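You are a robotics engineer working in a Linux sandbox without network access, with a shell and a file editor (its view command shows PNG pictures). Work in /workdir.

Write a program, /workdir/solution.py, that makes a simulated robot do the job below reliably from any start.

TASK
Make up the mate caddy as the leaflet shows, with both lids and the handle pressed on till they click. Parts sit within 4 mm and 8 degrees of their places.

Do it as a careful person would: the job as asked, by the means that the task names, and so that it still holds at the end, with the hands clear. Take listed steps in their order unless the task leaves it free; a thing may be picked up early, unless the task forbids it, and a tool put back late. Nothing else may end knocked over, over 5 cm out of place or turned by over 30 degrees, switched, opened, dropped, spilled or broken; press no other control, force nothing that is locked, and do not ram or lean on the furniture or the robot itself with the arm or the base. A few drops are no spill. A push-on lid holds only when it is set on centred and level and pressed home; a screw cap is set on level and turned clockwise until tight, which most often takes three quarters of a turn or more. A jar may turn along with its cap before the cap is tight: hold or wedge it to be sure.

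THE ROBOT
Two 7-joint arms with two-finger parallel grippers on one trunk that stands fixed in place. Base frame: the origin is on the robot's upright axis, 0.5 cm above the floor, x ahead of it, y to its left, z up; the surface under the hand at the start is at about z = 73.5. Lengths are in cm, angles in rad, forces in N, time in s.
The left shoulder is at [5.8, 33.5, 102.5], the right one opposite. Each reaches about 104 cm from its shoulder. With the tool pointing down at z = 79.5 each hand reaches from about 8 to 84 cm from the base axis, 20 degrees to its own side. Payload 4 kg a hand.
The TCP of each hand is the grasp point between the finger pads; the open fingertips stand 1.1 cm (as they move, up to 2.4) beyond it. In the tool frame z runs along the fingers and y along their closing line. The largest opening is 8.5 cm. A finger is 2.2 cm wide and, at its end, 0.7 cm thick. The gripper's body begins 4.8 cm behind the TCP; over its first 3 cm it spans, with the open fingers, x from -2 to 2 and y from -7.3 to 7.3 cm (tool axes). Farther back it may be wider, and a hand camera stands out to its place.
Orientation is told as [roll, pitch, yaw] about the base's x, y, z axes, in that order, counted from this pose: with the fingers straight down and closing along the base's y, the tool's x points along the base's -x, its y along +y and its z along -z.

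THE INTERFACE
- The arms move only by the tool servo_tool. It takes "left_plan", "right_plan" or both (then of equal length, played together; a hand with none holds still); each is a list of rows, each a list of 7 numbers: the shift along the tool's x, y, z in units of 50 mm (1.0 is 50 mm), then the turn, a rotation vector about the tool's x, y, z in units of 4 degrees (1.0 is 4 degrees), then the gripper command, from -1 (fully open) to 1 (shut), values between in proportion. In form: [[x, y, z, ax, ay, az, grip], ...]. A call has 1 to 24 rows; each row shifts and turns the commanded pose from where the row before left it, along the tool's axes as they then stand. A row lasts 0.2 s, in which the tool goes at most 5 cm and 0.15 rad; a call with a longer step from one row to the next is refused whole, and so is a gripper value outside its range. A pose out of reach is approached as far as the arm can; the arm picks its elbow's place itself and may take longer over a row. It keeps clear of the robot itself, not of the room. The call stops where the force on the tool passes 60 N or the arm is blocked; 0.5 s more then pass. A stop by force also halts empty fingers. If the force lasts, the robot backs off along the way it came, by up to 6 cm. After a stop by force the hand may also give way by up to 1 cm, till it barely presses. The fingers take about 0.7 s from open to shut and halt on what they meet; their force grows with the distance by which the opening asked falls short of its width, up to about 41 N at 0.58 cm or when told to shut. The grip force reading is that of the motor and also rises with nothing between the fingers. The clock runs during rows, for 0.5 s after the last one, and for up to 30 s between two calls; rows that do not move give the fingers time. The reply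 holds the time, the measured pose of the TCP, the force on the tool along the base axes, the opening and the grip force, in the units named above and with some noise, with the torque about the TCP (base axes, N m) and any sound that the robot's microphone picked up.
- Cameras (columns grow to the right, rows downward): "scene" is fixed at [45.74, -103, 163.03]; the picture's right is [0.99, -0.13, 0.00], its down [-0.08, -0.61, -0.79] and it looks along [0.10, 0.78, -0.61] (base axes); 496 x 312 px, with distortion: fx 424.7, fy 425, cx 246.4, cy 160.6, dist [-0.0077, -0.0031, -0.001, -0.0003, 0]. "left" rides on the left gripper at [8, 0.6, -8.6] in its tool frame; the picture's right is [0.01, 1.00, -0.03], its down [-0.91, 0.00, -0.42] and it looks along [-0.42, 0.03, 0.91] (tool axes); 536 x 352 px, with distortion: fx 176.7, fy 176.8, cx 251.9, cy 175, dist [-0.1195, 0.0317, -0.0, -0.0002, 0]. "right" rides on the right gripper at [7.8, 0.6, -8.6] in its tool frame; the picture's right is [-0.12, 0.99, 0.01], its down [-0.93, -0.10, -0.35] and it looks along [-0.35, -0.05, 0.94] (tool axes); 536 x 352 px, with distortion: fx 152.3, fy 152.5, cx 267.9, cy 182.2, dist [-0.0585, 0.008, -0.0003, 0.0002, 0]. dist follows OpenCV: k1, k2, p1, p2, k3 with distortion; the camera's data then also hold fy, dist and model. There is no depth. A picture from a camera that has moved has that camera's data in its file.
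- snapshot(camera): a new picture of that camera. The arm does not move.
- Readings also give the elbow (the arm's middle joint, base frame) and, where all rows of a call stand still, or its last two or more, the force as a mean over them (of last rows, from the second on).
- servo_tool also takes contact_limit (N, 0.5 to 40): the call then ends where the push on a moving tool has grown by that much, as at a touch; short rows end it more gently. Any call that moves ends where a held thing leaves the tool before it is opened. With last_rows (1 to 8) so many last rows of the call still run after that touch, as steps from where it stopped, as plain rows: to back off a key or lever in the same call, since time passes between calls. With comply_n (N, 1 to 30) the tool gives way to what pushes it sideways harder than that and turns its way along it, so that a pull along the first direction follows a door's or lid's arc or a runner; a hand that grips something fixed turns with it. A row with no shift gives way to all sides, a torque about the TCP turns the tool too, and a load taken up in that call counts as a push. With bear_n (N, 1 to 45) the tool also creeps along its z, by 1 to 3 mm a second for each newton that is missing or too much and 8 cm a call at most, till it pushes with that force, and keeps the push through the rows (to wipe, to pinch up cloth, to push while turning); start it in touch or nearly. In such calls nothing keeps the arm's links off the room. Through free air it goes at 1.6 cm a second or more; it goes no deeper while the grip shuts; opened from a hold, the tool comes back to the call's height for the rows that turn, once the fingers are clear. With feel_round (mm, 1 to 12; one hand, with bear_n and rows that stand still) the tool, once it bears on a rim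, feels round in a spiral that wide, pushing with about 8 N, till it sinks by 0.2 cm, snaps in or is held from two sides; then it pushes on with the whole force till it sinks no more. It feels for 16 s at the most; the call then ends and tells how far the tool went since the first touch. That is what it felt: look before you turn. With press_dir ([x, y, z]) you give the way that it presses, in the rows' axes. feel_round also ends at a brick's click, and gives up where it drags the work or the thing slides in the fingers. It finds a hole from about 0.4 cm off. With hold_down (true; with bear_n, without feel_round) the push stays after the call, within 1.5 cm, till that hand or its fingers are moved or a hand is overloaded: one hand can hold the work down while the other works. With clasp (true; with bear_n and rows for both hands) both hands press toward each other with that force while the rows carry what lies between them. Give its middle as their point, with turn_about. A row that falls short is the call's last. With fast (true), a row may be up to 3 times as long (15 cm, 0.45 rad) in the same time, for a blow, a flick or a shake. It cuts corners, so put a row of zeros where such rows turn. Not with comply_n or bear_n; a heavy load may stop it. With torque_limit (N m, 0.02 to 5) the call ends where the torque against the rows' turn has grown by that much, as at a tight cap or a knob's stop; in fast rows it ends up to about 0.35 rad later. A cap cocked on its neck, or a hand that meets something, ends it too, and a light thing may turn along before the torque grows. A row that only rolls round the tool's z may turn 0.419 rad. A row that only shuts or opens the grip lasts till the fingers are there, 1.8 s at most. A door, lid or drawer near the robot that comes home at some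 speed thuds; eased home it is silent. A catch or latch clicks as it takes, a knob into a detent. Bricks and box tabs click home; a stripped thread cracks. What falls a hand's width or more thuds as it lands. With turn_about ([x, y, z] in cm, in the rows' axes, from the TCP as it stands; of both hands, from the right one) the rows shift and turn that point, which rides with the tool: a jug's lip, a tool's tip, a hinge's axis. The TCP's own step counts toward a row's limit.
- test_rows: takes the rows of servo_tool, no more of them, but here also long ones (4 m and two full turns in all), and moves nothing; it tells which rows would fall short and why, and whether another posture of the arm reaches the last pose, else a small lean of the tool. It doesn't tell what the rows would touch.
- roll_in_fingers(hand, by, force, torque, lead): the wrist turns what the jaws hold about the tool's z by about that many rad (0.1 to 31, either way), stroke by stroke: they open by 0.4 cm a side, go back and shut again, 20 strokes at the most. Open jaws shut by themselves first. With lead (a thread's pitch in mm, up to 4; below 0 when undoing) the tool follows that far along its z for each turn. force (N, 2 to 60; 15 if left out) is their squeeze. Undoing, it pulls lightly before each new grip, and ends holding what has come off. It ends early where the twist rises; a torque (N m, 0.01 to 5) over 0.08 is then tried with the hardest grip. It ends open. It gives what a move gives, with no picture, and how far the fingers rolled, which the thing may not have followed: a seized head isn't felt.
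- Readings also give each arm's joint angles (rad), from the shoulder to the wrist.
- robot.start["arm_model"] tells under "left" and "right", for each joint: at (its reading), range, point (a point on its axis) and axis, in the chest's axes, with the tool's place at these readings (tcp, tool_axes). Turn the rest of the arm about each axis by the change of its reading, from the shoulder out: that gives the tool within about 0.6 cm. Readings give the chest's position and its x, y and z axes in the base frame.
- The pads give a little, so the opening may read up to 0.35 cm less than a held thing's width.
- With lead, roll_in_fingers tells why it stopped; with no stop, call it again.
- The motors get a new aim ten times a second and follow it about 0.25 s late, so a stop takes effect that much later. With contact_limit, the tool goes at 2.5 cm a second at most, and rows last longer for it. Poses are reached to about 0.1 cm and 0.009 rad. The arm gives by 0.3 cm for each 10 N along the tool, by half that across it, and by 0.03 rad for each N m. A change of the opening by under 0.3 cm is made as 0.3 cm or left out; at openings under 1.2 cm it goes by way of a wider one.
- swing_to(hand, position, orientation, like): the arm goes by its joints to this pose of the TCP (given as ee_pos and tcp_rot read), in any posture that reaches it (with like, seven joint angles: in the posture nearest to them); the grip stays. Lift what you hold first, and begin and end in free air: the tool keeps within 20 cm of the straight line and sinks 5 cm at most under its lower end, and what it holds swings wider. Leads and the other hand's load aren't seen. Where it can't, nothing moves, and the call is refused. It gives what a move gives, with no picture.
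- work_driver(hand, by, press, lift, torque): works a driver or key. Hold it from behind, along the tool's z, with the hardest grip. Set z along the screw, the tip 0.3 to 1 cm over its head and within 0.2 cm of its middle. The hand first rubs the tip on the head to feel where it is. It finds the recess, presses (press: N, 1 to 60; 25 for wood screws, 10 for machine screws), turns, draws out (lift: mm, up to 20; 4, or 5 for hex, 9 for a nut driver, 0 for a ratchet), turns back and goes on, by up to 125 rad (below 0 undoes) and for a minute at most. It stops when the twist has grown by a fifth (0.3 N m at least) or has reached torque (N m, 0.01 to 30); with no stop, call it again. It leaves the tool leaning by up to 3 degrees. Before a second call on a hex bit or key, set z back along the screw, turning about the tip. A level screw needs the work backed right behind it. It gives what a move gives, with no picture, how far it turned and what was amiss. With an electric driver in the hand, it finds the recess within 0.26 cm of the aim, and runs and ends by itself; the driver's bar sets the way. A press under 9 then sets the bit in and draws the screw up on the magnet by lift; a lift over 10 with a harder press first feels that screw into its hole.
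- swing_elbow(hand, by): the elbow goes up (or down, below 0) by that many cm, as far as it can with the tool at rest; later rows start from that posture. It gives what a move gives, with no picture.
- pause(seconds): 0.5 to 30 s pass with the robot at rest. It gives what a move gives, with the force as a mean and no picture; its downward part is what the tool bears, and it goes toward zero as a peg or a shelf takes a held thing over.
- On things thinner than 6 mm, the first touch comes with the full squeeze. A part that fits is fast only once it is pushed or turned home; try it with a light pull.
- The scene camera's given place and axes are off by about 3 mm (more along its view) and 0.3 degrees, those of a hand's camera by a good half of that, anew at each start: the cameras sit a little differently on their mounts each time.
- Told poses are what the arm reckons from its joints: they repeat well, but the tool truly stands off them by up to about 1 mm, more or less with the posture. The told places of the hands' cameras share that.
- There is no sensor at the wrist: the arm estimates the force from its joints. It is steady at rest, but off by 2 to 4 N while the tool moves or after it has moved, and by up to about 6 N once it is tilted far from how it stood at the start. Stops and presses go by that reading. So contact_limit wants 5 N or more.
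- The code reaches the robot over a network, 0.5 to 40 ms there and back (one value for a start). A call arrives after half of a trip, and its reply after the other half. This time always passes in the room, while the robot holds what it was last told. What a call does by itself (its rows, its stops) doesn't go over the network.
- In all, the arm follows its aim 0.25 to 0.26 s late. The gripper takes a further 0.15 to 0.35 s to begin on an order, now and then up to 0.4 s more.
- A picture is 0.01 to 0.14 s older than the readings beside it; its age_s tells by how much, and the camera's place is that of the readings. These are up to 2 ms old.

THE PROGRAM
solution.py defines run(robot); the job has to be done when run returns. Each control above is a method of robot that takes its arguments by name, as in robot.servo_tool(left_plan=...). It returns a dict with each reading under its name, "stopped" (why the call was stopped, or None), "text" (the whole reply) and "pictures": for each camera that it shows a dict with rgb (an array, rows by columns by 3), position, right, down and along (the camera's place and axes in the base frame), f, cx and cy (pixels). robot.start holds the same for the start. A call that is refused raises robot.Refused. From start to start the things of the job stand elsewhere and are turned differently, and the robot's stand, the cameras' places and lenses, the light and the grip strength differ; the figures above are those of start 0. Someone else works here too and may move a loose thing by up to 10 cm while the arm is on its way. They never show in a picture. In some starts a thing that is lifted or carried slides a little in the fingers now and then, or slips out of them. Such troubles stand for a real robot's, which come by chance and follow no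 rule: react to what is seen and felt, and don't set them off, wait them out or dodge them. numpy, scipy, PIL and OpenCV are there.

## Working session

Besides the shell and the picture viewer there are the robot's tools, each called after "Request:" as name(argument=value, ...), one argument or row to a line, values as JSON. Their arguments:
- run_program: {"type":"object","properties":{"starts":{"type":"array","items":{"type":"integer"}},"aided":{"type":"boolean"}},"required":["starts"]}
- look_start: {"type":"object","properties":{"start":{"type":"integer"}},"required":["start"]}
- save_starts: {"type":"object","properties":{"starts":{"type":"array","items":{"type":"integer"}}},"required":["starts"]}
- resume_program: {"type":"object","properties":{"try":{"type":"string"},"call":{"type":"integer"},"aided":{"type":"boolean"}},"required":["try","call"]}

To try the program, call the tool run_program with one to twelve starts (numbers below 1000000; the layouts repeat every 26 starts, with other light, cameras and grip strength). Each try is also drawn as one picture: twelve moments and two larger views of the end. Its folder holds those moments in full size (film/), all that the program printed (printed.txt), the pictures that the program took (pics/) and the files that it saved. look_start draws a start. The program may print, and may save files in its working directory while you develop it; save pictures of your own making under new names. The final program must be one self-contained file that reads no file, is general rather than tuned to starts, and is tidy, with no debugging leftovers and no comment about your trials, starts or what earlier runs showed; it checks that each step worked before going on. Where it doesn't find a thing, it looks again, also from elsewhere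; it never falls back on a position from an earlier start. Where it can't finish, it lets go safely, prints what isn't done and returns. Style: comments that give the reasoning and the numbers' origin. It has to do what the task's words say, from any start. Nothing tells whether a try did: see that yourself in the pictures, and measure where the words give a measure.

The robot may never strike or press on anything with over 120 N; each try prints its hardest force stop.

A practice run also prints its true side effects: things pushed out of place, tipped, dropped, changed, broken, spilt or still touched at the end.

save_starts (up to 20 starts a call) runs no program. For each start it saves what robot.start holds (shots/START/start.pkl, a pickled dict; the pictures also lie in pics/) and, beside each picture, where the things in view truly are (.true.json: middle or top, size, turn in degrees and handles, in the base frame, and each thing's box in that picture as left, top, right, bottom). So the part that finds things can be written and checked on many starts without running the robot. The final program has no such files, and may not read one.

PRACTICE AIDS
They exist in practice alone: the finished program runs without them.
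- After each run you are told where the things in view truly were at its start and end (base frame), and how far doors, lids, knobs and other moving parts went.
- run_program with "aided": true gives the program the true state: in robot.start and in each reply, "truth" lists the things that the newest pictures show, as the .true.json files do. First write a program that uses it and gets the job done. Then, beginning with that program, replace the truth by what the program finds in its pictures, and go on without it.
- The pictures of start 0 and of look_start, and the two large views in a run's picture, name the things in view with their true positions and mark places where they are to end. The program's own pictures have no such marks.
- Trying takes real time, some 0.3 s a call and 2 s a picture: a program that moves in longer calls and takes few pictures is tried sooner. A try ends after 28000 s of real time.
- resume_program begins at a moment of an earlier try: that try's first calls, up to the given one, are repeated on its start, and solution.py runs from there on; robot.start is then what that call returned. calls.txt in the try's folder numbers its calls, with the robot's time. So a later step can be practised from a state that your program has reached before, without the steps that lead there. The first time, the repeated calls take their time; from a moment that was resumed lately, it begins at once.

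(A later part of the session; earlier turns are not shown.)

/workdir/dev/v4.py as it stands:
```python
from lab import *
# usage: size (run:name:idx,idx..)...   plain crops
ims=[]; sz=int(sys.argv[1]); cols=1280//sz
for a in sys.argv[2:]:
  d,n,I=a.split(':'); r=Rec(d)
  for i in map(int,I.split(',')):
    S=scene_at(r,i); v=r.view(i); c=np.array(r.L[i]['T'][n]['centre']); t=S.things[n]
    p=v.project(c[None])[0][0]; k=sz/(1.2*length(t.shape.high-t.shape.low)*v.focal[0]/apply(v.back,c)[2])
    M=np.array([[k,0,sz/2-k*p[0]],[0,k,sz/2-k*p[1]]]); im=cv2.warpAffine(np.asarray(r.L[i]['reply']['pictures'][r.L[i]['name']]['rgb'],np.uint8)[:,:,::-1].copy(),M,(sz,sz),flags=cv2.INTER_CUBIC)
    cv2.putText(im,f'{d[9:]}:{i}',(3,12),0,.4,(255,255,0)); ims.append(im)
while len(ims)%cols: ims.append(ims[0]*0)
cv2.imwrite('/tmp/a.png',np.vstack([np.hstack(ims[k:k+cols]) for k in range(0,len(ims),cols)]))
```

Request:
run_program(
  starts=[13,14,15,18,19,20,21,22,23,24,25,26],
  aided=true,
)

```text
start 13: the program ran to its end; ended at 457 s after 232 calls; force stops 0; side effects: none; picture: runs/021_start13/film.png
truly, at the start (base frame, cm): mate caddy box middle [56.8, -13.2, 77.4], turned -140.0 degrees; well plate middle [85.0, 5.3, 75.9], turned -107.0 degrees; yerba tin middle [53.6, 2.3, 78.3], turned 129.0 degrees; sugar tin middle [71.5, 21.2, 78.3], turned 28.0 degrees; mate gourd middle [81.0, -12.7, 78.3], turned 74.0 degrees; bombilla middle [50.7, -60.9, 83.3], turned -162.0 degrees; yerba tin lid middle [73.6, -29.8, 75.8], turned 120.0 degrees; sugar tin lid middle [63.6, -37.7, 75.8], turned -87.0 degrees; caddy handle middle [57.8, -59.3, 84.0], turned 76.0 degrees; parts board middle [56.3, -60.5, 77.0], turned -106.0 degrees; ribbed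 rest middle [85.0, 5.3, 75.4], turned -107.0 degrees
truly, at the end (base frame, cm): mate caddy box middle [56.8, -13.2, 77.4], turned -140.0 degrees; well plate middle [88.3, 4.9, 75.9], turned -109.0 degrees; yerba tin middle [53.6, 2.3, 78.3], turned 129.0 degrees; sugar tin middle [71.5, 21.2, 78.3], turned 28.0 degrees; mate gourd middle [81.0, -12.7, 78.3], turned 74.0 degrees; bombilla middle [50.7, -60.9, 83.3], turned -162.0 degrees; yerba tin lid middle [73.6, -29.8, 75.8], turned 120.0 degrees; sugar tin lid middle [63.6, -37.7, 75.8], turned -87.0 degrees; caddy handle middle [57.8, -59.3, 84.0], turned 76.0 degrees; parts board middle [56.3, -60.5, 77.0], turned -106.0 degrees

start 14: the program ran to its end; ended at 776 s after 538 calls; force stops 0; side effects: none; picture: runs/021_start14/film.png
truly, at the start (base frame, cm): mate caddy box middle [48.5, -8.6, 76.6], turned 32.0 degrees; well plate middle [70.3, 8.9, 76.0], turned 99.0 degrees; yerba tin middle [42.2, 22.9, 77.4], turned -152.0 degrees; sugar tin middle [56.6, 19.4, 77.4], turned -53.0 degrees; mate gourd middle [51.5, 13.1, 77.4], turned -72.0 degrees; bombilla middle [62.1, -48.4, 82.1], turned 57.0 degrees; yerba tin lid middle [45.8, -40.9, 75.1], turned -89.0 degrees; sugar tin lid middle [79.1, -44.3, 75.1], turned 37.0 degrees; caddy handle middle [69.5, -46.0, 82.8], turned 91.0 degrees; parts board middle [67.1, -45.3, 76.2], turned -79.0 degrees; ribbed rest middle [70.2, 9.4, 74.8], turned -102.0 degrees
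truly, at the end (base frame, cm): mate caddy box middle [48.5, -8.6, 76.6], turned 32.0 degrees; well plate middle [48.0, -7.7, 77.4], turned 32.0 degrees; yerba tin middle [42.2, -11.3, 78.2], turned -110.0 degrees; sugar tin middle [47.8, -7.9, 78.2], turned -40.0 degrees; mate gourd middle [53.5, -4.3, 78.2], turned -85.0 degrees; bombilla middle [57.7, -8.5, 81.7], turned 103.0 degrees; yerba tin lid middle [42.2, -11.3, 82.4], turned -42.0 degrees; sugar tin lid middle [47.8, -7.9, 82.4], turned 84.0 degrees; caddy handle middle [48.0, -7.7, 83.0], turned -148.0 degrees

start 15: the program ran to its end; ended at 809 s after 529 calls; force stops 0; side effects: none; picture: runs/021_start15/film.png
truly, at the start (base frame, cm): mate caddy box middle [61.1, -11.6, 78.1], turned -94.0 degrees; well plate middle [73.8, 20.9, 76.5], turned -101.0 degrees; yerba tin middle [51.0, 14.7, 79.0], turned -1.0 degrees; sugar tin middle [75.3, 0.7, 79.0], turned 161.0 degrees; mate gourd middle [61.1, 31.0, 79.0], turned 33.0 degrees; bombilla middle [58.8, -43.5, 84.4], turned -38.0 degrees; yerba tin lid middle [47.4, -13.6, 76.4], turned 122.0 degrees; sugar tin lid middle [40.1, -31.9, 76.4], turned -142.0 degrees; caddy handle middle [65.4, -47.5, 85.2], turned 75.0 degrees; parts board middle [63.3, -45.0, 77.6], turned -108.0 degrees
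truly, at the end (base frame, cm): mate caddy box middle [61.1, -11.6, 78.1], turned -95.0 degrees; well plate middle [62.3, -11.6, 79.0], turned -95.0 degrees; yerba tin middle [63.0, -3.7, 79.9], turned -28.0 degrees; sugar tin middle [62.4, -11.1, 79.9], turned 139.0 degrees; mate gourd middle [61.6, -19.1, 79.9], turned -3.0 degrees; bombilla middle [54.9, -20.2, 83.9], turned -15.0 degrees; yerba tin lid middle [63.0, -3.7, 84.8], turned 120.0 degrees; sugar tin lid middle [62.4, -11.1, 84.8], turned -145.0 degrees; caddy handle middle [76.0, -33.1, 78.9], turned 100.0 degrees

start 18: the program ran to its end; ended at 887 s after 633 calls; force stops 0; side effects: none; picture: runs/021_start18/film.png
truly, at the start (base frame, cm): mate caddy box middle [64.2, -7.8, 77.5], turned 1.0 degrees; well plate middle [81.4, 15.6, 75.0], turned -94.0 degrees; yerba tin middle [42.0, 20.3, 78.5], turned -141.0 degrees; sugar tin middle [65.2, 38.5, 78.5], turned -2.0 degrees; mate gourd middle [71.8, 15.9, 78.5], turned 57.0 degrees; bombilla middle [67.7, -39.0, 83.8], turned -146.0 degrees; yerba tin lid middle [40.4, -16.9, 75.8], turned -47.0 degrees; sugar tin lid middle [52.5, -42.5, 75.8], turned -175.0 degrees; caddy handle middle [76.7, -37.5, 84.6], turned 69.0 degrees
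truly, at the end (base frame, cm): mate caddy box middle [64.3, -7.8, 77.5], turned 1.0 degrees; well plate middle [64.3, -6.7, 78.5], turned 1.0 degrees; yerba tin middle [56.4, -6.8, 79.3], turned -165.0 degrees; sugar tin middle [64.0, -6.7, 79.3], turned -52.0 degrees; mate gourd middle [71.9, -6.6, 79.3], turned 39.0 degrees; bombilla middle [73.7, -13.2, 83.4], turned -119.0 degrees; yerba tin lid middle [56.4, -6.8, 84.2], turned -30.0 degrees; sugar tin lid middle [64.0, -6.7, 84.2], turned -163.0 degrees; caddy handle middle [64.3, -6.7, 84.9], turned -179.0 degrees

start 19: the program ran to its end; ended at 766 s after 435 calls; force stops 0; side effects: none; picture: runs/021_start19/film.png
truly, at the start (base frame, cm): mate caddy box middle [55.4, 8.9, 77.2], turned 121.0 degrees; well plate middle [72.8, 37.2, 76.3], turned 98.0 degrees; yerba tin middle [66.7, 53.5, 78.1], turned 129.0 degrees; sugar tin middle [46.3, 45.3, 78.1], turned -148.0 degrees; mate gourd middle [48.7, 33.0, 78.1], turned -110.0 degrees; bombilla middle [81.1, -12.3, 83.0], turned -128.0 degrees; yerba tin lid middle [75.4, 18.2, 75.6], turned -137.0 degrees; sugar tin lid middle [59.4, -13.5, 75.6], turned -31.0 degrees; caddy handle middle [84.9, -12.7, 83.7], turned 92.0 degrees
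truly, at the end (base frame, cm): mate caddy box middle [55.4, 8.9, 77.2], turned 121.0 degrees; well plate middle [54.5, 8.4, 78.1], turned 121.0 degrees; yerba tin middle [58.4, 2.1, 78.9], turned -56.0 degrees; sugar tin middle [64.4, 30.6, 76.8], turned 133.0 degrees; mate gourd middle [48.7, 33.0, 78.1], turned -110.0 degrees; bombilla middle [81.1, -12.3, 83.0], turned -128.0 degrees; yerba tin lid middle [75.4, 18.2, 75.6], turned -137.0 degrees; sugar tin lid middle [59.4, -13.5, 75.6], turned -31.0 degrees; caddy handle middle [84.9, -12.7, 83.7], turned 92.0 degrees

start 20: the program ran to its end; ended at 697 s after 465 calls; force stops 0; side effects: none; picture: runs/021_start20/film.png
truly, at the start (base frame, cm): mate caddy box middle [57.3, -9.2, 76.3], turned -93.0 degrees; well plate middle [65.5, 23.0, 75.4], turned 49.0 degrees; yerba tin middle [72.8, -0.8, 77.1], turned 19.0 degrees; sugar tin middle [69.5, -16.0, 77.1], turned -144.0 degrees; mate gourd middle [34.7, 14.0, 77.1], turned -7.0 degrees; bombilla middle [60.0, -41.2, 81.9], turned -89.0 degrees; yerba tin lid middle [40.8, -4.9, 74.7], turned 104.0 degrees; sugar tin lid middle [45.1, -29.6, 74.7], turned -148.0 degrees; caddy handle middle [67.6, -40.1, 82.6], turned 87.0 degrees; ribbed rest middle [65.2, 23.0, 74.3], turned -104.0 degrees; parts board middle [65.2, -39.9, 75.9], turned -93.0 degrees
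truly, at the end (base frame, cm): mate caddy box middle [57.3, -9.3, 76.3], turned -93.0 degrees; well plate middle [58.4, -9.4, 77.1], turned -93.0 degrees; yerba tin middle [58.8, -2.3, 77.9], turned 83.0 degrees; sugar tin middle [58.4, -9.0, 77.9], turned -133.0 degrees; mate gourd middle [34.7, 14.0, 77.1], turned -7.0 degrees; bombilla middle [60.0, -41.2, 81.9], turned -89.0 degrees; yerba tin lid middle [58.8, -2.3, 82.2], turned 113.0 degrees; sugar tin lid middle [40.4, -26.3, 74.9], turned 93.0 degrees; caddy handle middle [67.6, -40.1, 82.6], turned 87.0 degrees

start 21: the program ran to its end; ended at 748 s after 522 calls; force stops 0; side effects: none; picture: runs/021_start21/film.png
truly, at the start (base frame, cm): mate caddy box middle [50.1, 8.4, 77.9], turned 170.0 degrees; well plate middle [72.6, 36.6, 77.0], turned -100.0 degrees; yerba tin middle [47.4, -4.8, 78.8], turned -145.0 degrees; sugar tin middle [78.2, 11.5, 78.8], turned -49.0 degrees; mate gourd middle [57.4, 26.3, 78.8], turned -130.0 degrees; bombilla middle [68.9, -28.7, 84.0], turned -96.0 degrees; yerba tin lid middle [63.5, -4.1, 76.2], turned 175.0 degrees; sugar tin lid middle [48.8, -17.6, 76.2], turned -32.0 degrees; caddy handle middle [76.0, -29.5, 84.8], turned -96.0 degrees; parts board middle [73.5, -29.2, 77.5], turned -96.0 degrees
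truly, at the end (base frame, cm): mate caddy box middle [50.2, 8.6, 77.9], turned 170.0 degrees; well plate middle [50.1, 7.6, 78.8], turned 170.0 degrees; yerba tin middle [57.7, 6.3, 79.6], turned -130.0 degrees; sugar tin middle [50.6, 7.5, 79.6], turned -88.0 degrees; mate gourd middle [43.1, 8.9, 79.6], turned -155.0 degrees; bombilla middle [42.8, 15.6, 83.6], turned -89.0 degrees; yerba tin lid middle [57.7, 6.3, 84.4], turned -178.0 degrees; sugar tin lid middle [50.6, 7.5, 84.4], turned -18.0 degrees; caddy handle middle [50.0, 7.5, 85.0], turned -10.0 degrees

start 22: the program ran to its end; ended at 867 s after 605 calls; force stops 0; side effects: none; picture: runs/021_start22/film.png
truly, at the start (base frame, cm): mate caddy box middle [70.8, -12.3, 77.0], turned 62.0 degrees; well plate middle [79.7, 15.1, 76.2], turned 80.0 degrees; yerba tin middle [58.6, -2.5, 77.8], turned 113.0 degrees; sugar tin middle [58.1, 27.8, 77.8], turned 139.0 degrees; mate gourd middle [56.4, 11.1, 77.8], turned -20.0 degrees; bombilla middle [59.2, -43.1, 82.6], turned 64.0 degrees; yerba tin lid middle [34.5, -42.8, 75.5], turned -28.0 degrees; sugar tin lid middle [52.0, -6.8, 75.5], turned -99.0 degrees; caddy handle middle [64.5, -48.4, 83.3], turned -142.0 degrees; parts board middle [62.3, -48.0, 76.6], turned -127.0 degrees
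truly, at the end (base frame, cm): mate caddy box middle [71.0, -12.2, 77.0], turned 62.0 degrees; well plate middle [70.2, -11.7, 77.8], turned 62.0 degrees; yerba tin middle [67.0, -17.9, 78.6], turned 95.0 degrees; sugar tin middle [70.1, -12.0, 78.6], turned 13.0 degrees; mate gourd middle [73.4, -5.8, 78.6], turned -43.0 degrees; bombilla middle [78.8, -13.0, 74.7], turned 137.0 degrees; yerba tin lid middle [67.0, -17.9, 82.9], turned -14.0 degrees; sugar tin lid middle [70.1, -12.0, 82.9], turned -115.0 degrees; caddy handle middle [64.5, -48.4, 83.3], turned -142.0 degrees

start 23: the program ran to its end; ended at 528 s after 345 calls; force stops 0; side effects: none; picture: runs/021_start23/film.png
truly, at the start (base frame, cm): mate caddy box middle [68.7, -8.1, 77.1], turned -105.0 degrees; well plate middle [86.9, 17.4, 75.6], turned -111.0 degrees; yerba tin middle [74.5, 16.3, 78.0], turned 105.0 degrees; sugar tin middle [58.0, 7.0, 78.0], turned 66.0 degrees; mate gourd middle [72.1, 33.2, 78.0], turned 163.0 degrees; bombilla middle [63.3, -39.8, 83.1], turned -92.0 degrees; yerba tin lid middle [58.4, -6.2, 75.5], turned -160.0 degrees; sugar tin lid middle [48.5, -28.2, 75.5], turned -149.0 degrees; caddy handle middle [71.3, -41.6, 83.8], turned 89.0 degrees; parts board middle [68.8, -41.5, 76.7], turned -91.0 degrees
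truly, at the end (base frame, cm): mate caddy box middle [68.8, -8.1, 77.1], turned -105.0 degrees; well plate middle [69.8, -8.5, 78.0], turned -105.0 degrees; yerba tin middle [71.9, -1.3, 78.8], turned 90.0 degrees; sugar tin middle [55.1, 4.5, 76.7], turned 178.0 degrees; mate gourd middle [72.1, 33.2, 78.0], turned 163.0 degrees; bombilla middle [63.3, -39.8, 83.1], turned -92.0 degrees; yerba tin lid middle [58.4, -6.2, 75.5], turned -160.0 degrees; sugar tin lid middle [48.5, -28.2, 75.5], turned -149.0 degrees; caddy handle middle [71.3, -41.6, 83.8], turned 89.0 degrees

start 24: the program ran to its end; ended at 733 s after 503 calls; force stops 0; side effects: none; picture: runs/021_start24/film.png
truly, at the start (base frame, cm): mate caddy box middle [43.7, -16.8, 75.8], turned -6.0 degrees; well plate middle [81.2, 6.6, 75.1], turned -75.0 degrees; yerba tin middle [60.5, 10.7, 76.7], turned 136.0 degrees; sugar tin middle [54.9, 0.4, 76.7], turned -147.0 degrees; mate gourd middle [64.8, -14.3, 76.7], turned 104.0 degrees; bombilla middle [51.9, -48.9, 81.3], turned 53.0 degrees; yerba tin lid middle [76.5, -18.3, 74.4], turned 90.0 degrees; sugar tin lid middle [40.7, -32.3, 74.4], turned -16.0 degrees; caddy handle middle [58.1, -54.1, 82.0], turned 68.0 degrees; parts board middle [56.0, -53.2, 75.5], turned -112.0 degrees; ribbed rest middle [81.1, 6.3, 73.9], turned -79.0 degrees
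truly, at the end (base frame, cm): mate caddy box middle [43.7, -16.9, 75.8], turned -6.0 degrees; well plate middle [43.8, -15.9, 76.7], turned -6.0 degrees; yerba tin middle [37.0, -15.2, 77.4], turned 113.0 degrees; sugar tin middle [43.5, -15.9, 77.4], turned -14.0 degrees; mate gourd middle [50.3, -16.5, 77.4], turned 115.0 degrees; yerba tin lid middle [37.0, -15.2, 81.7], turned 113.0 degrees; sugar tin lid middle [43.5, -15.9, 81.7], turned -7.0 degrees; caddy handle middle [43.8, -15.9, 82.2], turned 174.0 degrees; parts board middle [56.0, -53.2, 75.5], turned -112.0 degrees

start 25: the program ran to its end; ended at 330 s after 151 calls; force stops 0; side effects: none; picture: runs/021_start25/film.png
truly, at the start (base frame, cm): mate caddy box middle [64.0, -22.6, 76.5], turned -119.0 degrees; well plate middle [87.5, -2.6, 75.0], turned -72.0 degrees; yerba tin middle [60.1, 3.5, 77.4], turned -122.0 degrees; sugar tin middle [68.0, 7.0, 77.4], turned 11.0 degrees; mate gourd middle [47.0, -23.2, 77.4], turned 7.0 degrees; bombilla middle [61.6, -52.7, 82.2], turned -12.0 degrees; yerba tin lid middle [73.6, -33.7, 75.0], turned 90.0 degrees; sugar tin lid middle [30.6, -38.2, 75.0], turned -44.0 degrees; caddy handle middle [68.3, -56.2, 83.0], turned 80.0 degrees; parts board middle [65.9, -55.8, 76.1], turned -100.0 degrees
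truly, at the end (base frame, cm): mate caddy box middle [64.0, -22.6, 76.5], turned -118.0 degrees; well plate middle [76.1, -16.3, 76.8], turned -96.0 degrees; yerba tin middle [60.1, 3.5, 77.4], turned -122.0 degrees; sugar tin middle [68.0, 7.0, 77.4], turned 11.0 degrees; mate gourd middle [47.0, -23.2, 77.4], turned 7.0 degrees; bombilla middle [61.6, -52.7, 82.2], turned -12.0 degrees; yerba tin lid middle [73.6, -33.7, 75.0], turned 90.0 degrees; sugar tin lid middle [30.6, -38.2, 75.0], turned -44.0 degrees; caddy handle middle [68.3, -56.2, 83.0], turned 80.0 degrees

start 26: the program ran to its end; ended at 644 s after 423 calls; force stops 0; side effects: none; picture: runs/021_start26/film.png
truly, at the start (base frame, cm): mate caddy box middle [68.5, 4.9, 76.3], turned -104.0 degrees; well plate middle [67.2, 41.0, 75.5], turned 87.0 degrees; yerba tin middle [50.9, 10.3, 77.2], turned -117.0 degrees; sugar tin middle [77.9, 0.7, 77.2], turned -41.0 degrees; mate gourd middle [47.7, 17.1, 77.2], turned -82.0 degrees; bombilla middle [73.2, -24.1, 82.0], turned -45.0 degrees; yerba tin lid middle [54.5, -12.3, 74.8], turned -41.0 degrees; sugar tin lid middle [52.5, -26.6, 74.8], turned -113.0 degrees; caddy handle middle [76.3, -25.3, 82.7], turned 56.0 degrees
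truly, at the end (base frame, cm): mate caddy box middle [68.6, 4.9, 76.3], turned -104.0 degrees; well plate middle [69.6, 4.7, 77.2], turned -104.0 degrees; yerba tin middle [71.4, 11.6, 77.9], turned -115.0 degrees; sugar tin middle [69.8, 5.1, 77.9], turned -36.0 degrees; mate gourd middle [47.7, 17.1, 77.2], turned -82.0 degrees; bombilla middle [73.2, -24.1, 82.0], turned -45.0 degrees; yerba tin lid middle [71.4, 11.6, 82.4], turned -11.0 degrees; sugar tin lid middle [68.4, -1.8, 76.6], turned -1.0 degrees; caddy handle middle [76.3, -25.3, 82.7], turned 56.0 degrees
```

```bash
cd /workdir/dev; python sum.py 021 30 | grep -v "left the tool\|slipped out\|MEDDLE {" | cut -c1-135
```

```text
### 021_start13 ['END real 484 cpu 67'] {} {}
   well plate: it has been moved
   well plate: the fingers met something
    RECOVER [37] well plate: 0.44(1500)/0.44 d 0.11 err [-0.07 -0. 0.04] lean 5.9/6 dyaw -0.5 cpu 4.0
   well plate: the fingers met something
    RECOVER [49] well plate: 0.46(1497)/0.46 d 0.14 err [ 0.01 -0.08 0.01] lean 5.9/6 dyaw -0.2 cpu 3.9
   well plate: the fingers met something
    RECOVER [61] well plate: 0.43(1513)/0.43 d 0.17 err [ 0.01 -0.06 -0. ] lean 6.0/6 dyaw -0.2 cpu 3.6
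   well plate: the fingers met something
    RECOVER [73] well plate: 0.42(1514)/0.42 d 0.12 err [-0.02 -0.03 0.02] lean 6.0/6 dyaw 0.4 cpu 3.4
   gave up on the well plate
   Not done: well plate, yerba tin, sugar tin, yerba tin lid, sugar tin lid, mate gourd, bombilla, caddy handle
### 021_start14 ['The caddy is made up.', 'END real 841 cpu 122'] {'caddy handle': 2} {}
   MEDDLE drop well plate height 7.3 box [24.4 2.04 8.22]
    RECOVER [29] well plate: 0.00(1483)/0.52 d 12.49 err [ 0. -0.07 0.01] lean 20.1/20 dyaw -0.2 cpu 3.9
   MEDDLE drop yerba tin height 2.1 box [ 3.71 18.06 6.07]
    RECOVER [55] yerba tin: 0.00(411)/0.53 d 13.23 err [ 0.02 -0.04 0.04] lean 90.6/90 cpu 1.5
   MEDDLE drop sugar tin height 8.1 box [ 9.48 8.51 12.62]
    RECOVER [81] sugar tin: 0.01(573)/0.32 d 26.90 err [ 0.03 0.17 -0.12] lean 87.8/90 cpu 1.5
    RECOVER [85] sugar tin: 0.41(494)/0.43 d 0.26 err [0. 0.01 0.01] lean 88.9/90 cpu 1.3
### 021_start15 ['END real 880 cpu 147'] {} {}
   MEDDLE drop yerba tin height 2.0 box [-22.53 -11.11 5.8 ]
    RECOVER [43] yerba tin: 0.01(544)/0.55 d 8.09 err [-0.03 -0.01 -0.19] lean 1.0/0 cpu 1.7
   MEDDLE drop sugar tin lid height 9.6 box [ 9.27 -8.91 10.33]
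    RECOVER [97] sugar tin lid: 0.00(650)/0.46 d 14.49 err [-0.06 -0.03 0.03] lean 0.7/0 cpu 2.1
    track [129] bombilla: UNSEEN 0.08(204)/0.09 d 0.00 err [-0.08 0.03 -0.09] lean 0.0/0 cpu 0.2
   bombilla: it isn't where it was
    RECOVER [133] bombilla: 0.22(373)/0.26 d 0.01 err [-0.07 0.02 -0.11] lean 0.0/0 cpu 4.1
   MEDDLE drop caddy handle height 5.4 box [24.92 10.13 13.62]
    MOVED leaflet [94.0, -14.7, 88.5] -91.0 0 -> [95.6, -14.3, 88.5] -88.0 0
    RECOVER [159] caddy handle: 0.03(995)/0.45 d 39.66 err [-0.08 -0.05 0.01] lean 110.2/110 dyaw -0.0 cpu 5.2
   caddy handle: no hand can get at it
    RECOVER [163] caddy handle: 0.47(1017)/0.47 d 0.10 err [-0.05 -0.08 -0.02] lean 110.1/110 dyaw -0.0 cpu 5.9
   caddy handle: no hand can get at it
    RECOVER [167] caddy handle: 0.42(1074)/0.42 d 0.16 err [-0.1 -0.09 0.06] lean 110.1/110 dyaw -0.1 cpu 5.3
   caddy handle: no hand can get at it
    RECOVER [171] caddy handle: 0.45(1013)/0.45 d 0.08 err [-0.07 -0.08 0.02] lean 110.3/110 dyaw -0.1 cpu 5.7
   caddy handle: no hand can get at it
    RECOVER [175] caddy handle: 0.44(1047)/0.44 d 0.06 err [-0.05 -0.08 0.03] lean 110.2/110 dyaw -0.1 cpu 5.8
   gave up on the caddy handle
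   Not done: caddy handle
### 021_start18 ['END real 904 cpu 131'] {} {}
   == set_down well plate
   MEDDLE drop well plate height 9.8 box [-6.81 8.25 9.6 ]
    RECOVER [41] well plate: 0.01(1498)/0.52 d 10.91 err [0.04 0.08 0.02] lean 45.0/45 dyaw 0.5 cpu 3.9
   MEDDLE drop yerba tin height 8.9 box [-10.44 5.95 12.18]
    RECOVER [67] yerba tin: 0.04(516)/0.39 d 9.09 err [ 0.02 0.03 -0.02] lean 53.0/53 cpu 1.8
    RECOVER [121] sugar tin lid: 0.02(674)/0.55 d 9.37 err [0.1 0.07 0.04] lean 0.2/0 cpu 2.0
   MEDDLE drop mate gourd height 5.0 box [ 7.27 18.84 8.55]
    RECOVER [147] mate gourd: 0.01(418)/0.54 d 22.64 err [-0.03 0.1 -0.01] lean 95.5/95 cpu 1.3
    RECOVER [151] mate gourd: 0.53(332)/0.55 d 0.10 err [-0.04 0.01 -0.05] lean 95.3/95 cpu 1.1
   == set_down mate gourd
   RESULT bombilla False seen [ 0.4 -0.04 0.01] 1.8 true [ 0.26 -0.03 -0. ] 3
   Not done: bombilla
### 021_start19 ['END real 722 cpu 98'] {} {}
   MEDDLE drop yerba tin height 8.7 box [ 4.29 -9.97 12.74]
    RECOVER [43] yerba tin: 0.02(563)/0.52 d 20.70 err [0.01 0.03 0.09] lean 90.3/90 cpu 1.9
    RECOVER [47] yerba tin: 0.48(477)/0.49 d 0.08 err [0.01 0.05 0.03] lean 90.1/90 cpu 1.6
   MEDDLE drop sugar tin height 2.1 box [ 14.43 -14.74 6.08]
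    RECOVER [73] sugar tin: UNSEEN 0.02(526)/0.11 d 0.00 err [-4.88 -7.8 8.08] lean 0.3/90 BIGERR cpu 1.4
    RECOVER [82] sugar tin: UNSEEN 0.02(915)/0.11 d 0.00 err [-4.88 -7.8 8.08] lean 0.3/90 BIGERR cpu 4.4
    RECOVER [91] sugar tin: 0.01(881)/0.32 d 66.67 err [-21.43 -70.27 10.29] lean 116.4/90 BIGERR cpu 3.9
    RECOVER [95] sugar tin: UNSEEN 0.00(342)/0.07 d 0.00 err [-21.43 -70.27 10.29] lean 116.4/90 BIGERR cpu 1.2
    RECOVER [102] sugar tin: 0.02(612)/0.17 d 45.72 err [ 34.68 -24.69 4.6 ] lean 128.2/90 BIGERR cpu 3.7
    RECOVER [106] sugar tin: 0.17(116)/0.20 d 0.05 err [ 34.67 -24.68 4.63] lean 128.1/90 BIGERR cpu 1.4
   sugar tin: no hand can get at it
    RECOVER [110] sugar tin: 0.18(106)/0.26 d 0.13 err [ 34.64 -24.61 4.69] lean 127.8/90 BIGERR cpu 1.3
   sugar tin: no hand can get at it
    RECOVER [114] sugar tin: 0.19(104)/0.24 d 0.20 err [ 34.62 -24.46 4.69] lean 127.9/90 BIGERR cpu 1.3
   sugar tin: no hand can get at it
    RECOVER [118] sugar tin: 0.09(77)/0.25 d 0.43 err [ 34.48 -24.61 4.98] lean 129.2/90 BIGERR cpu 1.3
   sugar tin: no hand can get at it
    RECOVER [122] sugar tin: UNSEEN 0.06(110)/0.18 d 0.00 err [ 34.48 -24.61 4.98] lean 129.2/90 BIGERR cpu 1.4
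    RECOVER [131] sugar tin: 0.06(191)/0.30 d 1.85 err [ 33.76 -22.96 5.31] lean 125.6/90 BIGERR cpu 3.8
    RECOVER [135] sugar tin: 0.31(99)/0.41 d 0.45 err [ 33.77 -22.54 5.2 ] lean 126.3/90 BIGERR cpu 1.3
   gave up on the sugar tin
   Not done: sugar tin, yerba tin lid, sugar tin lid, mate gourd, bombilla, caddy handle
### 021_start20 ['END real 739 cpu 105'] {} {}
    MOVED yerba tin [72.8, -0.8, 77.1] 19.0 0 -> [69.0, 3.4, 77.1] 19.0 0
    MOVED yerba tin [69.0, 3.4, 77.1] 19.0 0 -> [66.7, 5.9, 77.1] 18.0 0
   yerba tin: it has been moved
   MEDDLE drop yerba tin height 3.6 box [-16.51 7.95 7.63]
    RECOVER [49] yerba tin: 0.00(577)/0.51 d 16.55 err [ 0.06 -0.06 -0.01] lean 88.1/90 cpu 1.7
   == set_down yerba tin
   MEDDLE drop sugar tin lid height 7.1 box [15.68 -8.84 8.89]
    RECOVER [115] sugar tin lid: 0.00(680)/0.15 d 18.68 err [ 0.04 0.07 -0.91] lean 34.0/140 BIGERR cpu 1.8
    RECOVER [119] sugar tin lid: UNSEEN 0.00(706)/0.02 d 0.00 err [ 0.04 0.07 -0.91] lean 34.0/140 BIGERR cpu 1.7
    RECOVER [128] sugar tin lid: UNSEEN 0.00(1104)/0.12 d 0.00 err [12.63 9.05 8.7 ] lean 0.2/140 BIGERR cpu 4.4
    RECOVER [137] sugar tin lid: UNSEEN 0.00(1361)/0.12 d 0.00 err [12.63 9.05 8.7 ] lean 0.2/140 BIGERR cpu 4.6
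    RECOVER [144] sugar tin lid: 0.01(926)/0.17 d 69.84 err [-14.18 72.91 9.58] lean 70.9/140 BIGERR cpu 3.9
    RECOVER [148] sugar tin lid: UNSEEN 0.02(558)/0.11 d 0.00 err [-14.18 72.91 9.58] lean 70.9/140 BIGERR cpu 1.5
   the sugar tin lid can't be found
   Not done: sugar tin lid, mate gourd, bombilla, caddy handle
### 021_start21 ['END real 835 cpu 125'] {} {'bombilla': 0.35}
   MEDDLE drop well plate height 11.6 box [ -9.78 -17.59 11.7 ]
    MOVED mate gourd [57.4, 26.3, 78.8] -130.0 0 -> [57.1, 27.1, 78.8] -128.0 0
    RECOVER [28] well plate: 0.03(1516)/0.50 d 12.57 err [-0.01 -0.01 0.08] lean 6.4/7 dyaw -0.3 cpu 3.8
    side [54] mate gourd: 0.09(261)/0.43 d 0.00 err [ 0.31 -0.8 0.1 ] lean 0.0/0 BIGERR cpu 0.3
   MEDDLE drop sugar tin lid height 5.7 box [-1.91 14.59 6.88]
    RECOVER [96] sugar tin lid: 0.00(665)/0.58 d 12.60 err [-0.01 -0.01 0.14] lean 0.3/0 cpu 2.0
   MEDDLE drop bombilla height 6.4 box [-5.49 9.94 13.89]
    RECOVER [138] bombilla: 0.00(601)/0.17 d 21.89 err [ 0.09 -0.01 -0.02] lean 67.9/70 cpu 4.4
   RESULT bombilla False seen [-0.22 -0.34 0.03] 2.5 true [-0.25 -0.25 -0.02] 3
   Not done: bombilla
### 021_start22 ['END real 911 cpu 152'] {} {}
    stock bombilla err [-0.14 0.05 0.44] lean 0.0/0 BIGERR
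   MEDDLE drop sugar tin height 10.2 box [19.94 19.91 14.73]
    #168 286.1 servo_t r n=3 … heard: thud
    RECOVER [57] sugar tin: 0.00(411)/0.29 d 18.12 err [0.06 0.03 0.13] lean 87.8/90 cpu 1.5
    RECOVER [61] sugar tin: 0.33(453)/0.35 d 0.11 err [-0.04 0.04 0.1 ] lean 88.2/90 cpu 1.4
    MOVED sugar tin [75.1, 6.0, 76.6] 72.0 90 -> [70.0, 6.1, 76.6] 79.0 90
   sugar tin: it has been moved
   == set_down sugar tin
   MEDDLE drop sugar tin lid height 2.0 box [-3.96 17. 3.46]
    RECOVER [119] sugar tin lid: 0.01(704)/0.50 d 7.53 err [-0.05 -0.06 0.06] lean 1.0/0 cpu 2.0
    track [149] bombilla: 0.20(196) d 0.56 err [-0.21 0.6 0.39] lean 0.0/0 BIGERR cpu 0.0
    track [151] bombilla: 0.21(197) d 0.07 err [-0.23 0.66 0.36] lean 0.0/0 BIGERR cpu 0.0
    track [153] bombilla: 0.19(184) d 0.02 err [-0.24 0.65 0.35] lean 0.0/0 BIGERR cpu 0.0
   bombilla: it has been moved
    track [159] bombilla: 0.22(196) d 0.61 err [-0.19 0.52 0.27] lean 0.0/0 BIGERR cpu 0.0
    track [161] bombilla: 0.23(197) d 0.09 err [-0.21 0.6 0.26] lean 0.0/0 BIGERR cpu 0.0
    track [163] bombilla: 0.20(187) d 0.04 err [-0.25 0.61 0.26] lean 0.0/0 BIGERR cpu 0.0
   bombilla: it has been moved
    track [169] bombilla: 0.23(194) d 0.54 err [-0.19 0.48 0.17] lean 0.0/0 BIGERR cpu 0.0
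    track [171] bombilla: 0.24(195) d 0.08 err [-0.2 0.56 0.17] lean 0.0/0 BIGERR cpu 0.0
    track [173] bombilla: 0.18(183) d 0.09 err [-0.2 0.48 0.17] lean 0.0/0 BIGERR cpu 0.0
   MEDDLE drop bombilla height 7.8 box [-10.33 -5.98 15.97]
    RECOVER [181] bombilla: UNSEEN 0.00(606)/0.10 d 0.00 err [-4.75 -3.26 14.49] lean 0.4/90 BIGERR cpu 3.6
    RECOVER [190] bombilla: UNSEEN 0.00(786)/0.07 d 0.00 err [-4.75 -3.26 14.49] lean 0.4/90 BIGERR cpu 13.5
    RECOVER [199] bombilla: UNSEEN 0.00(866)/0.13 d 0.00 err [-4.75 -3.26 14.49] lean 0.4/90 BIGERR cpu 14.1
    RECOVER [206] bombilla: UNSEEN 0.00(674)/0.09 d 0.00 err [-4.75 -3.26 14.49] lean 0.4/90 BIGERR cpu 15.1
   ... 32
### 021_start23 ['END real 624 cpu 105'] {} {}
   well plate: the fingers met something
    RECOVER [27] well plate: 0.44(1464)/0.44 d 0.10 err [ 0.08 -0.01 0.01] lean 6.2/6 dyaw -0.1 cpu 3.7
   MEDDLE drop well plate height 8.1 box [-22.76 7.58 9.44]
    RECOVER [39] well plate: 0.02(1323)/0.36 d 10.65 err [ 0.04 -0.04 0.06] lean 12.0/12 dyaw -0.1 cpu 3.3
    side [43] caddy handle: 0.10(333)/0.35 d 2.12 err [-0.89 -1.72 -0.13] lean 0.0/0 dyaw -1.4 BIGERR cpu 0.4
    side [45] bombilla: 0.04(155)/0.17 d 2.12 err [-1.07 -1.91 -0.07] lean 0.0/0 BIGERR cpu 0.2
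    RECOVER [49] well plate: 0.03(1452)/0.36 d 2.46 err [ 0.02 -0.03 0.04] lean 12.4/12 dyaw -0.6 cpu 3.5
    side [51] bombilla: 0.07(219)/0.17 d 0.00 err [-1.07 -1.91 -0.07] lean 0.0/0 BIGERR cpu 0.3
    side [53] bombilla: UNSEEN 0.06(157)/0.07 d 0.00 err [-1.07 -1.91 -0.07] lean 0.0/0 BIGERR cpu 0.2
    side [59] bombilla: UNSEEN 0.08(133)/0.13 d 0.00 err [-1.07 -1.91 -0.07] lean 0.0/0 BIGERR cpu 0.2
    side [73] bombilla: UNSEEN 0.08(154)/0.10 d 0.00 err [-1.07 -1.91 -0.07] lean 0.0/0 BIGERR cpu 0.2
    side [75] parts board: 0.10(299)/0.18 d 0.00 err [-1.13 -1.57 -0.03] lean 0.0/0 dyaw -1.0 BIGERR cpu 0.3
    side [79] bombilla: UNSEEN 0.09(144)/0.16 d 0.00 err [-1.07 -1.91 -0.07] lean 0.0/0 BIGERR cpu 0.2
    side [83] bombilla: UNSEEN 0.10(144)/0.15 d 0.00 err [-1.07 -1.91 -0.07] lean 0.0/0 BIGERR cpu 0.1
   MEDDLE drop sugar tin height 7.0 box [-7.5 -9.91 10.85]
    RECOVER [89] sugar tin: 0.01(559)/0.26 d 24.39 err [0.09 0.05 0.12] lean 86.8/90 cpu 1.6
    RECOVER [93] sugar tin: 0.39(465)/0.43 d 0.32 err [ 0.07 -0.01 -0.03] lean 89.3/90 cpu 1.2
    track [95] sugar tin: 0.14(253)/0.27 d 1.87 err [-0.16 -1.56 -0.82] lean 92.6/90 BIGERR cpu 0.3
    track [97] sugar tin: 0.28(275)/0.28 d 0.04 err [-0.17 -1.56 -0.84] lean 92.9/90 BIGERR cpu 0.2
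   sugar tin: it has been moved
    side [99] bombilla: UNSEEN 0.10(138)/0.16 d 0.00 err [-1.07 -1.91 -0.07] lean 0.0/0 BIGERR cpu 0.2
    track [99] sugar tin: 0.24(246)/0.25 d 0.13 err [-0.12 -1.56 -0.88] lean 93.6/90 BIGERR cpu 0.2
    track [101] sugar tin: 0.17(289)/0.26 d 0.61 err [-0.27 -1.51 -0.35] lean 92.7/90 BIGERR cpu 0.3
    track [103] sugar tin: 0.20(288)/0.25 d 0.45 err [ 0.16 -1.48 -0.34] lean 93.0/90 BIGERR cpu 0.3
    side [105] bombilla: UNSEEN 0.00(114)/0.02 d 0.00 err [-1.07 -1.91 -0.07] lean 0.0/0 BIGERR cpu 0.2
   ... 46
### 021_start24 ['The caddy is made up.', 'END real 811 cpu 112'] {} {}
   MEDDLE drop well plate height 10.8 box [12.43 8.94 12.07]
    RECOVER [29] well plate: 0.02(1476)/0.43 d 11.36 err [ 0.04 -0.07 -0.08] lean 1.0/0 dyaw 0.1 cpu 3.8
   MEDDLE drop yerba tin height 2.0 box [-0.24 24.76 6.02]
   MEDDLE drop sugar tin height 5.0 box [ 6.33 11.68 9.3 ]
    RECOVER [69] sugar tin: -0.00(567)/0.31 d 19.49 err [ 0.08 -0.12 -0.24] lean 90.6/90 cpu 1.8
    RECOVER [73] sugar tin: 0.36(490)/0.37 d 0.03 err [ 0.07 -0.11 -0.23] lean 90.5/90 cpu 1.4
    track [75] sugar tin: 0.34(271)/0.35 d 0.19 err [ 0.02 -0.29 -0.22] lean 90.8/90 BIGERR cpu 0.3
    track [77] sugar tin: 0.35(247)/0.35 d 0.14 err [ 0. -0.37 -0.14] lean 90.3/90 BIGERR cpu 0.3
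    track [79] sugar tin: 0.43(245)/0.43 d 0.08 err [ 0.03 -0.36 -0.09] lean 90.0/90 BIGERR cpu 0.3
    load [153] caddy handle: 0.37(361)/0.38 d 0.98 err [ 0.1 -0.16 -0.34] lean 2.9/4 dyaw 0.2 BIGERR cpu 0.3
    load [155] caddy handle: 0.39(353)/0.39 d 0.25 err [ 0.12 -0.08 -0.39] lean 1.1/1 dyaw -0.0 BIGERR cpu 0.3
### 021_start25 ['END real 411 cpu 63'] {} {}
   MEDDLE drop well plate height 8.6 box [-12.3 4.61 9.76]
    RECOVER [29] well plate: 0.01(1491)/0.40 d 13.78 err [-0.01 0.05 -0.08] lean 46.0/46 dyaw 0.4 cpu 3.9
   well plate: no hand can get at it
    RECOVER [33] well plate: 0.40(1366)/0.40 d 0.08 err [ 0.01 0.07 -0.11] lean 46.0/46 dyaw 0.3 cpu 3.3
   well plate: no hand can get at it
    RECOVER [37] well plate: 0.45(1277)/0.45 d 0.10 err [ 0.01 0.11 -0.09] lean 46.2/46 dyaw 0.3 cpu 3.2
   well plate: no hand can get at it
    RECOVER [41] well plate: 0.39(1395)/0.39 d 0.14 err [ 0.03 0.08 -0.17] lean 46.0/46 dyaw 0.3 cpu 3.4
   well plate: no hand can get at it
    RECOVER [45] well plate: 0.46(1279)/0.46 d 0.11 err [ 0.03 0.11 -0.11] lean 46.1/46 dyaw 0.3 cpu 3.2
   gave up on the well plate
   Not done: well plate, yerba tin, sugar tin, yerba tin lid, sugar tin lid, mate gourd, bombilla, caddy handle
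### 021_start26 ['END real 697 cpu 98'] {} {}
    MOVED yerba tin [50.9, 10.3, 77.2] -117.0 0 -> [45.8, 7.6, 77.2] -117.0 0
    MOVED yerba tin [45.8, 7.6, 77.2] -117.0 0 -> [42.8, 6.1, 77.2] -118.0 0
   yerba tin: it has been moved
   MEDDLE drop yerba tin height 2.0 box [ 3.34 -22.97 5.94]
    RECOVER [49] yerba tin: 0.01(537)/0.44 d 4.29 err [-0.01 0.05 -0.2 ] lean 1.8/0 cpu 1.6
   MEDDLE drop sugar tin lid height 9.0 box [11.86 -3.01 10.78]
    RECOVER [103] sugar tin lid: UNSEEN 0.02(655)/0.12 d 0.00 err [-0.97 2.69 10.45] lean 0.3/49 BIGERR cpu 1.5
    RECOVER [112] sugar tin lid: 0.01(1393)/0.25 d 72.90 err [-39.46 62.55 -0.8 ] lean 74.9/49 BIGERR cpu 4.5
    RECOVER [116] sugar tin lid: UNSEEN 0.00(578)/0.04 d 0.00 err [-39.46 62.55 -0.8 ] lean 74.9/49 BIGERR cpu 1.6
    RECOVER [125] sugar tin lid: 0.01(1162)/0.15 d 67.88 err [-29.89 63.21 7.01] lean 35.4/49 BIGERR cpu 4.1
    RECOVER [129] sugar tin lid: UNSEEN 0.01(631)/0.05 d 0.00 err [-29.89 63.21 7.01] lean 35.4/49 BIGERR cpu 1.6
    RECOVER [136] sugar tin lid: UNSEEN 0.01(981)/0.13 d 0.00 err [-0.97 2.69 10.45] lean 0.3/49 BIGERR cpu 4.0
   the sugar tin lid can't be found
   Not done: sugar tin lid, mate gourd, bombilla, caddy handle
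```

```bash
cd /workdir; awk '/^PLAN well/,/RECOVER/' runs/021_start13/printed.txt | head -48 | cut -c1-170;  awk '/^PLAN well/,/met some/' runs/021_start23/printed.txt | grep -E "PLAN|cont|track" | head -6 | cut -c1-170; cd dev; python v4.py 420 "021_start13:well plate:18,20,22,24,26,23"
```

```text
PLAN well plate right [58.0] lean 31 30 cost 3.96 final True  cpu 0.0
== take well plate
   #64 165.5 servo_t r n=24 [61.47, -19.84, 97.44] F [-1.0, -0.3, -0.9] w 3.2 q [0.2, 0.5, -0.2, 1.5, 0.4, 0.8, -0.8] 
   #65 169.2 servo_t r n=12 [80.76, 2.65, 89.72] F [0.9, -0.4, -1.2] w 3.2 q [0.5, 1.2, -0.1, 0.5, 0.5, 1.1, -1.0] 
   #66 170.6 servo_t r n=1 [80.75, 2.66, 89.6] F [1.4, 0.9, -1.2] w 3.2 q [0.5, 1.2, -0.1, 0.5, 0.5, 1.1, -1.0] 
      track [19] well plate: 0.46(645)/0.46 d 0.17 err [-0.06 -0.02  0.13] lean 5.9/6 dyaw -0.5 cpu 0.4
   #69 173.1 servo_t r n=5 [80.65, 2.77, 81.47] F [1.3, -0.8, -1.3] w 3.2 q [0.6, 1.2, -0.1, 0.6, 0.5, 0.9, -1.1] 
   #70 173.8 servo_t r n=1 [80.66, 2.75, 81.51] F [1.4, -1.0, -1.5] w 3.2 q [0.6, 1.2, -0.1, 0.6, 0.5, 0.9, -1.1] 
      track [21] well plate: 0.45(552)/0.45 d 0.06 err [-0.04 -0.05  0.11] lean 6.0/6 dyaw -0.6 cpu 0.4
   #73 175.2 servo_t r n=1 [81.19, 2.67, 80.82] F [-0.3, 0.4, -0.4] w 3.2 q [0.5, 1.3, -0.1, 0.6, 0.5, 0.9, -1.1] 
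   #74 177.8 servo_t r n=9 cont=7 [83.25, 2.44, 78.36] F [-0.3, -0.3, -1.3] w 3.2 q [0.5, 1.4, -0.1, 0.4, 0.5, 1.0, -1.1] stopped in row 9 (right hand): TOUCH
      MOVED well plate [85.0, 5.3, 75.9] -107.0 6 -> [85.5, 5.3, 75.9] -108.0 6
      MOVED ribbed rest [85.0, 5.3, 75.4] -107.0 0 -> [85.6, 5.3, 75.4] -107.0 0
   #75 178.5 servo_t r n=1 [83.24, 2.46, 78.36] F [-0.1, 0.1, -1.5] w 3.2 q [0.5, 1.4, -0.1, 0.4, 0.5, 1.0, -1.1] 
   #76 179.2 servo_t r n=1 [83.24, 2.47, 78.36] F [-0.1, 0.1, -1.6] w 3.2 q [0.5, 1.4, -0.1, 0.4, 0.5, 1.0, -1.1] 
      track [23] well plate: 0.39(457)/0.39 d 0.60 err [-0.02 -0.04  0.09] lean 6.0/6 dyaw 0.1 cpu 0.3
   #79 180.6 servo_t r n=1 [83.23, 2.47, 78.36] F [-0.5, 0.4, -2.2] w 3.2 q [0.5, 1.4, -0.1, 0.4, 0.5, 1.0, -1.1] 
      track [25] well plate: 0.44(459)/0.44 d 0.02 err [-0.03 -0.02  0.08] lean 6.0/6 dyaw 0.1 cpu 0.3
   #82 182.7 servo_t r n=5 [80.64, 2.69, 81.57] F [1.5, 0.4, -1.4] w 3.2 q [0.6, 1.2, -0.0, 0.6, 0.5, 0.9, -1.1] 
well plate: it has been moved
PLAN well plate right [68.0] lean 40 40 cost 5.9 final True  cpu 0.6
== take well plate
   #83 188.7 servo_t r n=24 [80.61, 3.01, 96.8] F [1.7, -0.5, -1.3] w 3.2 q [0.6, 1.1, -0.2, 0.5, 0.7, 1.2, 0.9] 
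   #84 191.8 servo_t r n=13 [80.51, 3.0, 88.84] F [1.0, -0.9, -0.9] w 3.2 q [0.5, 1.1, -0.3, 0.7, 1.0, 1.0, 1.7] 
   #85 192.5 servo_t r n=1 [80.51, 2.99, 88.83] F [0.5, -0.8, -1.5] w 3.2 q [0.5, 1.1, -0.3, 0.7, 1.0, 1.0, 1.7] 
      track [27] well plate: 0.43(690)/0.43 d 0.09 err [ 0.04 -0.02  0.1 ] lean 6.0/6 dyaw 0.2 cpu 0.4
   #88 194.6 servo_t r n=4 [80.46, 3.1, 80.95] F [0.8, 0.0, -1.6] w 3.2 q [0.6, 1.2, -0.2, 0.8, 1.0, 0.8, 1.6] 
   #89 195.3 servo_t r n=1 [80.49, 3.09, 80.91] F [0.2, 0.2, -1.3] w 3.2 q [0.6, 1.2, -0.2, 0.8, 1.0, 0.8, 1.6] 
      track [29] well plate: 0.42(602)/0.42 d 0.07 err [ 0.04 -0.02  0.1 ] lean 6.1/6 dyaw 0.5 cpu 0.4
   #92 196.9 servo_t r n=2 [81.15, 2.96, 80.1] F [0.0, 0.6, -1.3] w 3.2 q [0.5, 1.2, -0.2, 0.8, 1.0, 0.8, 1.7] 
   #93 199.2 servo_t r n=8 cont=7 [83.39, 2.61, 78.27] F [0.2, 0.2, -0.3] w 3.2 q [0.5, 1.3, -0.2, 0.6, 1.0, 0.8, 1.7] stopped in row 8 (right hand): TOUCH
      MOVED well plate [85.5, 5.3, 75.9] -108.0 6 -> [86.2, 5.2, 75.9] -107.0 6
      MOVED ribbed rest [85.6, 5.3, 75.4] -107.0 0 -> [86.2, 5.3, 75.4] -108.0 0
   #94 199.9 servo_t r n=1 [83.39, 2.64, 78.27] F [0.4, 0.1, -0.7] w 3.2 q [0.5, 1.3, -0.2, 0.6, 1.0, 0.8, 1.7] 
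   #95 200.6 servo_t r n=1 [83.37, 2.64, 78.28] F [0.5, 0.3, -1.2] w 3.2 q [0.5, 1.3, -0.2, 0.6, 1.0, 0.8, 1.7] 
      track [31] well plate: 0.43(525)/0.43 d 0.69 err [-0.08  0.08  0.11] lean 5.9/6 dyaw -0.5 cpu 0.4
   #98 202.0 servo_t r n=1 [83.38, 2.64, 78.28] F [0.1, 0.7, -1.2] w 3.2 q [0.5, 1.3, -0.2, 0.6, 1.0, 0.8, 1.7] 
      track [33] well plate: 0.43(526)/0.43 d 0.03 err [-0.07  0.08  0.1 ] lean 5.9/6 dyaw -0.5 cpu 0.4
   #101 204.0 servo_t r n=4 [80.54, 2.99, 80.95] F [1.0, 0.6, -1.6] w 3.2 q [0.6, 1.2, -0.2, 0.8, 1.0, 0.8, 1.6] 
well plate: the fingers met something
== find well plate
   #102 209.4 servo_t r n=24 [42.09, -42.2, 97.73] F [0.8, 1.0, -1.3] w 3.2 q [-0.4, 0.1, -0.1, 2.0, -0.0, 0.8, 1.2] 
   #103 212.3 servo_t r n=12 [22.97, -64.94, 101.51] F [0.5, 0.8, -0.5] w 3.2 q [-0.8, 0.2, 0.3, 1.8, -0.1, 1.2, 1.1] 
   #104 213.7 swing_t r n=0 [22.98, -64.94, 101.51] F [0.1, 0.3, -0.1] w 3.2 q [-1.0, 0.2, 0.1, 1.8, -0.0, 1.2, 1.1] 
   #105 219.0 servo_t l n=24 [66.82, 5.42, 114.02] F [-0.2, 0.8, 0.2] w 8.51 q [0.0, 0.5, -0.6, 1.2, 0.2, 0.9, 2.7] 
   #106 222.3 servo_t l n=14 [81.63, 14.97, 94.03] F [0.1, 0.3, 0.2] w 8.51 q [-0.0, 1.1, -0.4, 0.6, -0.0, 1.1, 2.0] 
   #107 223.1 servo_t l n=1 [81.62, 15.02, 93.96] F [-0.4, 0.1, -0.2] w 8.51 q [-0.0, 1.1, -0.4, 0.6, -0.0, 1.1, 2.0] 
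   #109 227.4 servo_t l n=19 [74.6, 0.87, 92.72] F [0.3, 0.3, 1.8] w 8.51 q [0.7, 0.9, 0.1, 1.1, 0.7, 0.9, 2.1] 
PLAN well plate left [50.0] lean 21 20 cost 1.47 final True  cpu 0.0
      track [19] well plate: 0.47(426)/0.47 d 0.10 err [ 0.09 -0.02  0.08] lean 6.0/6 dyaw -0.0 cpu 0.4
      track [21] well plate: 0.42(428)/0.18 d 0.09 err [ 0.07 -0.03  0.03] lean 6.2/6 dyaw -0.1 cpu 0.3
   #77 184.9 servo_t l n=9 cont=7 [84.95, 14.53, 78.04] F [2.8, -0.4, 1.6] w 3.23 q [0.2, 1.3, -0.2, 0.6, 0.3, 0.9, 0.0] stopped in row 9 (left hand): TOUCH
      track [23] well plate: 0.45(406)/0.09 d 0.39 err [-0.   -0.04 -0.01] lean 6.0/6 dyaw -0.2 cpu 0.4
PLAN well plate left [14.0] lean 21 20 cost 2.24 final True  cpu 0.0
```

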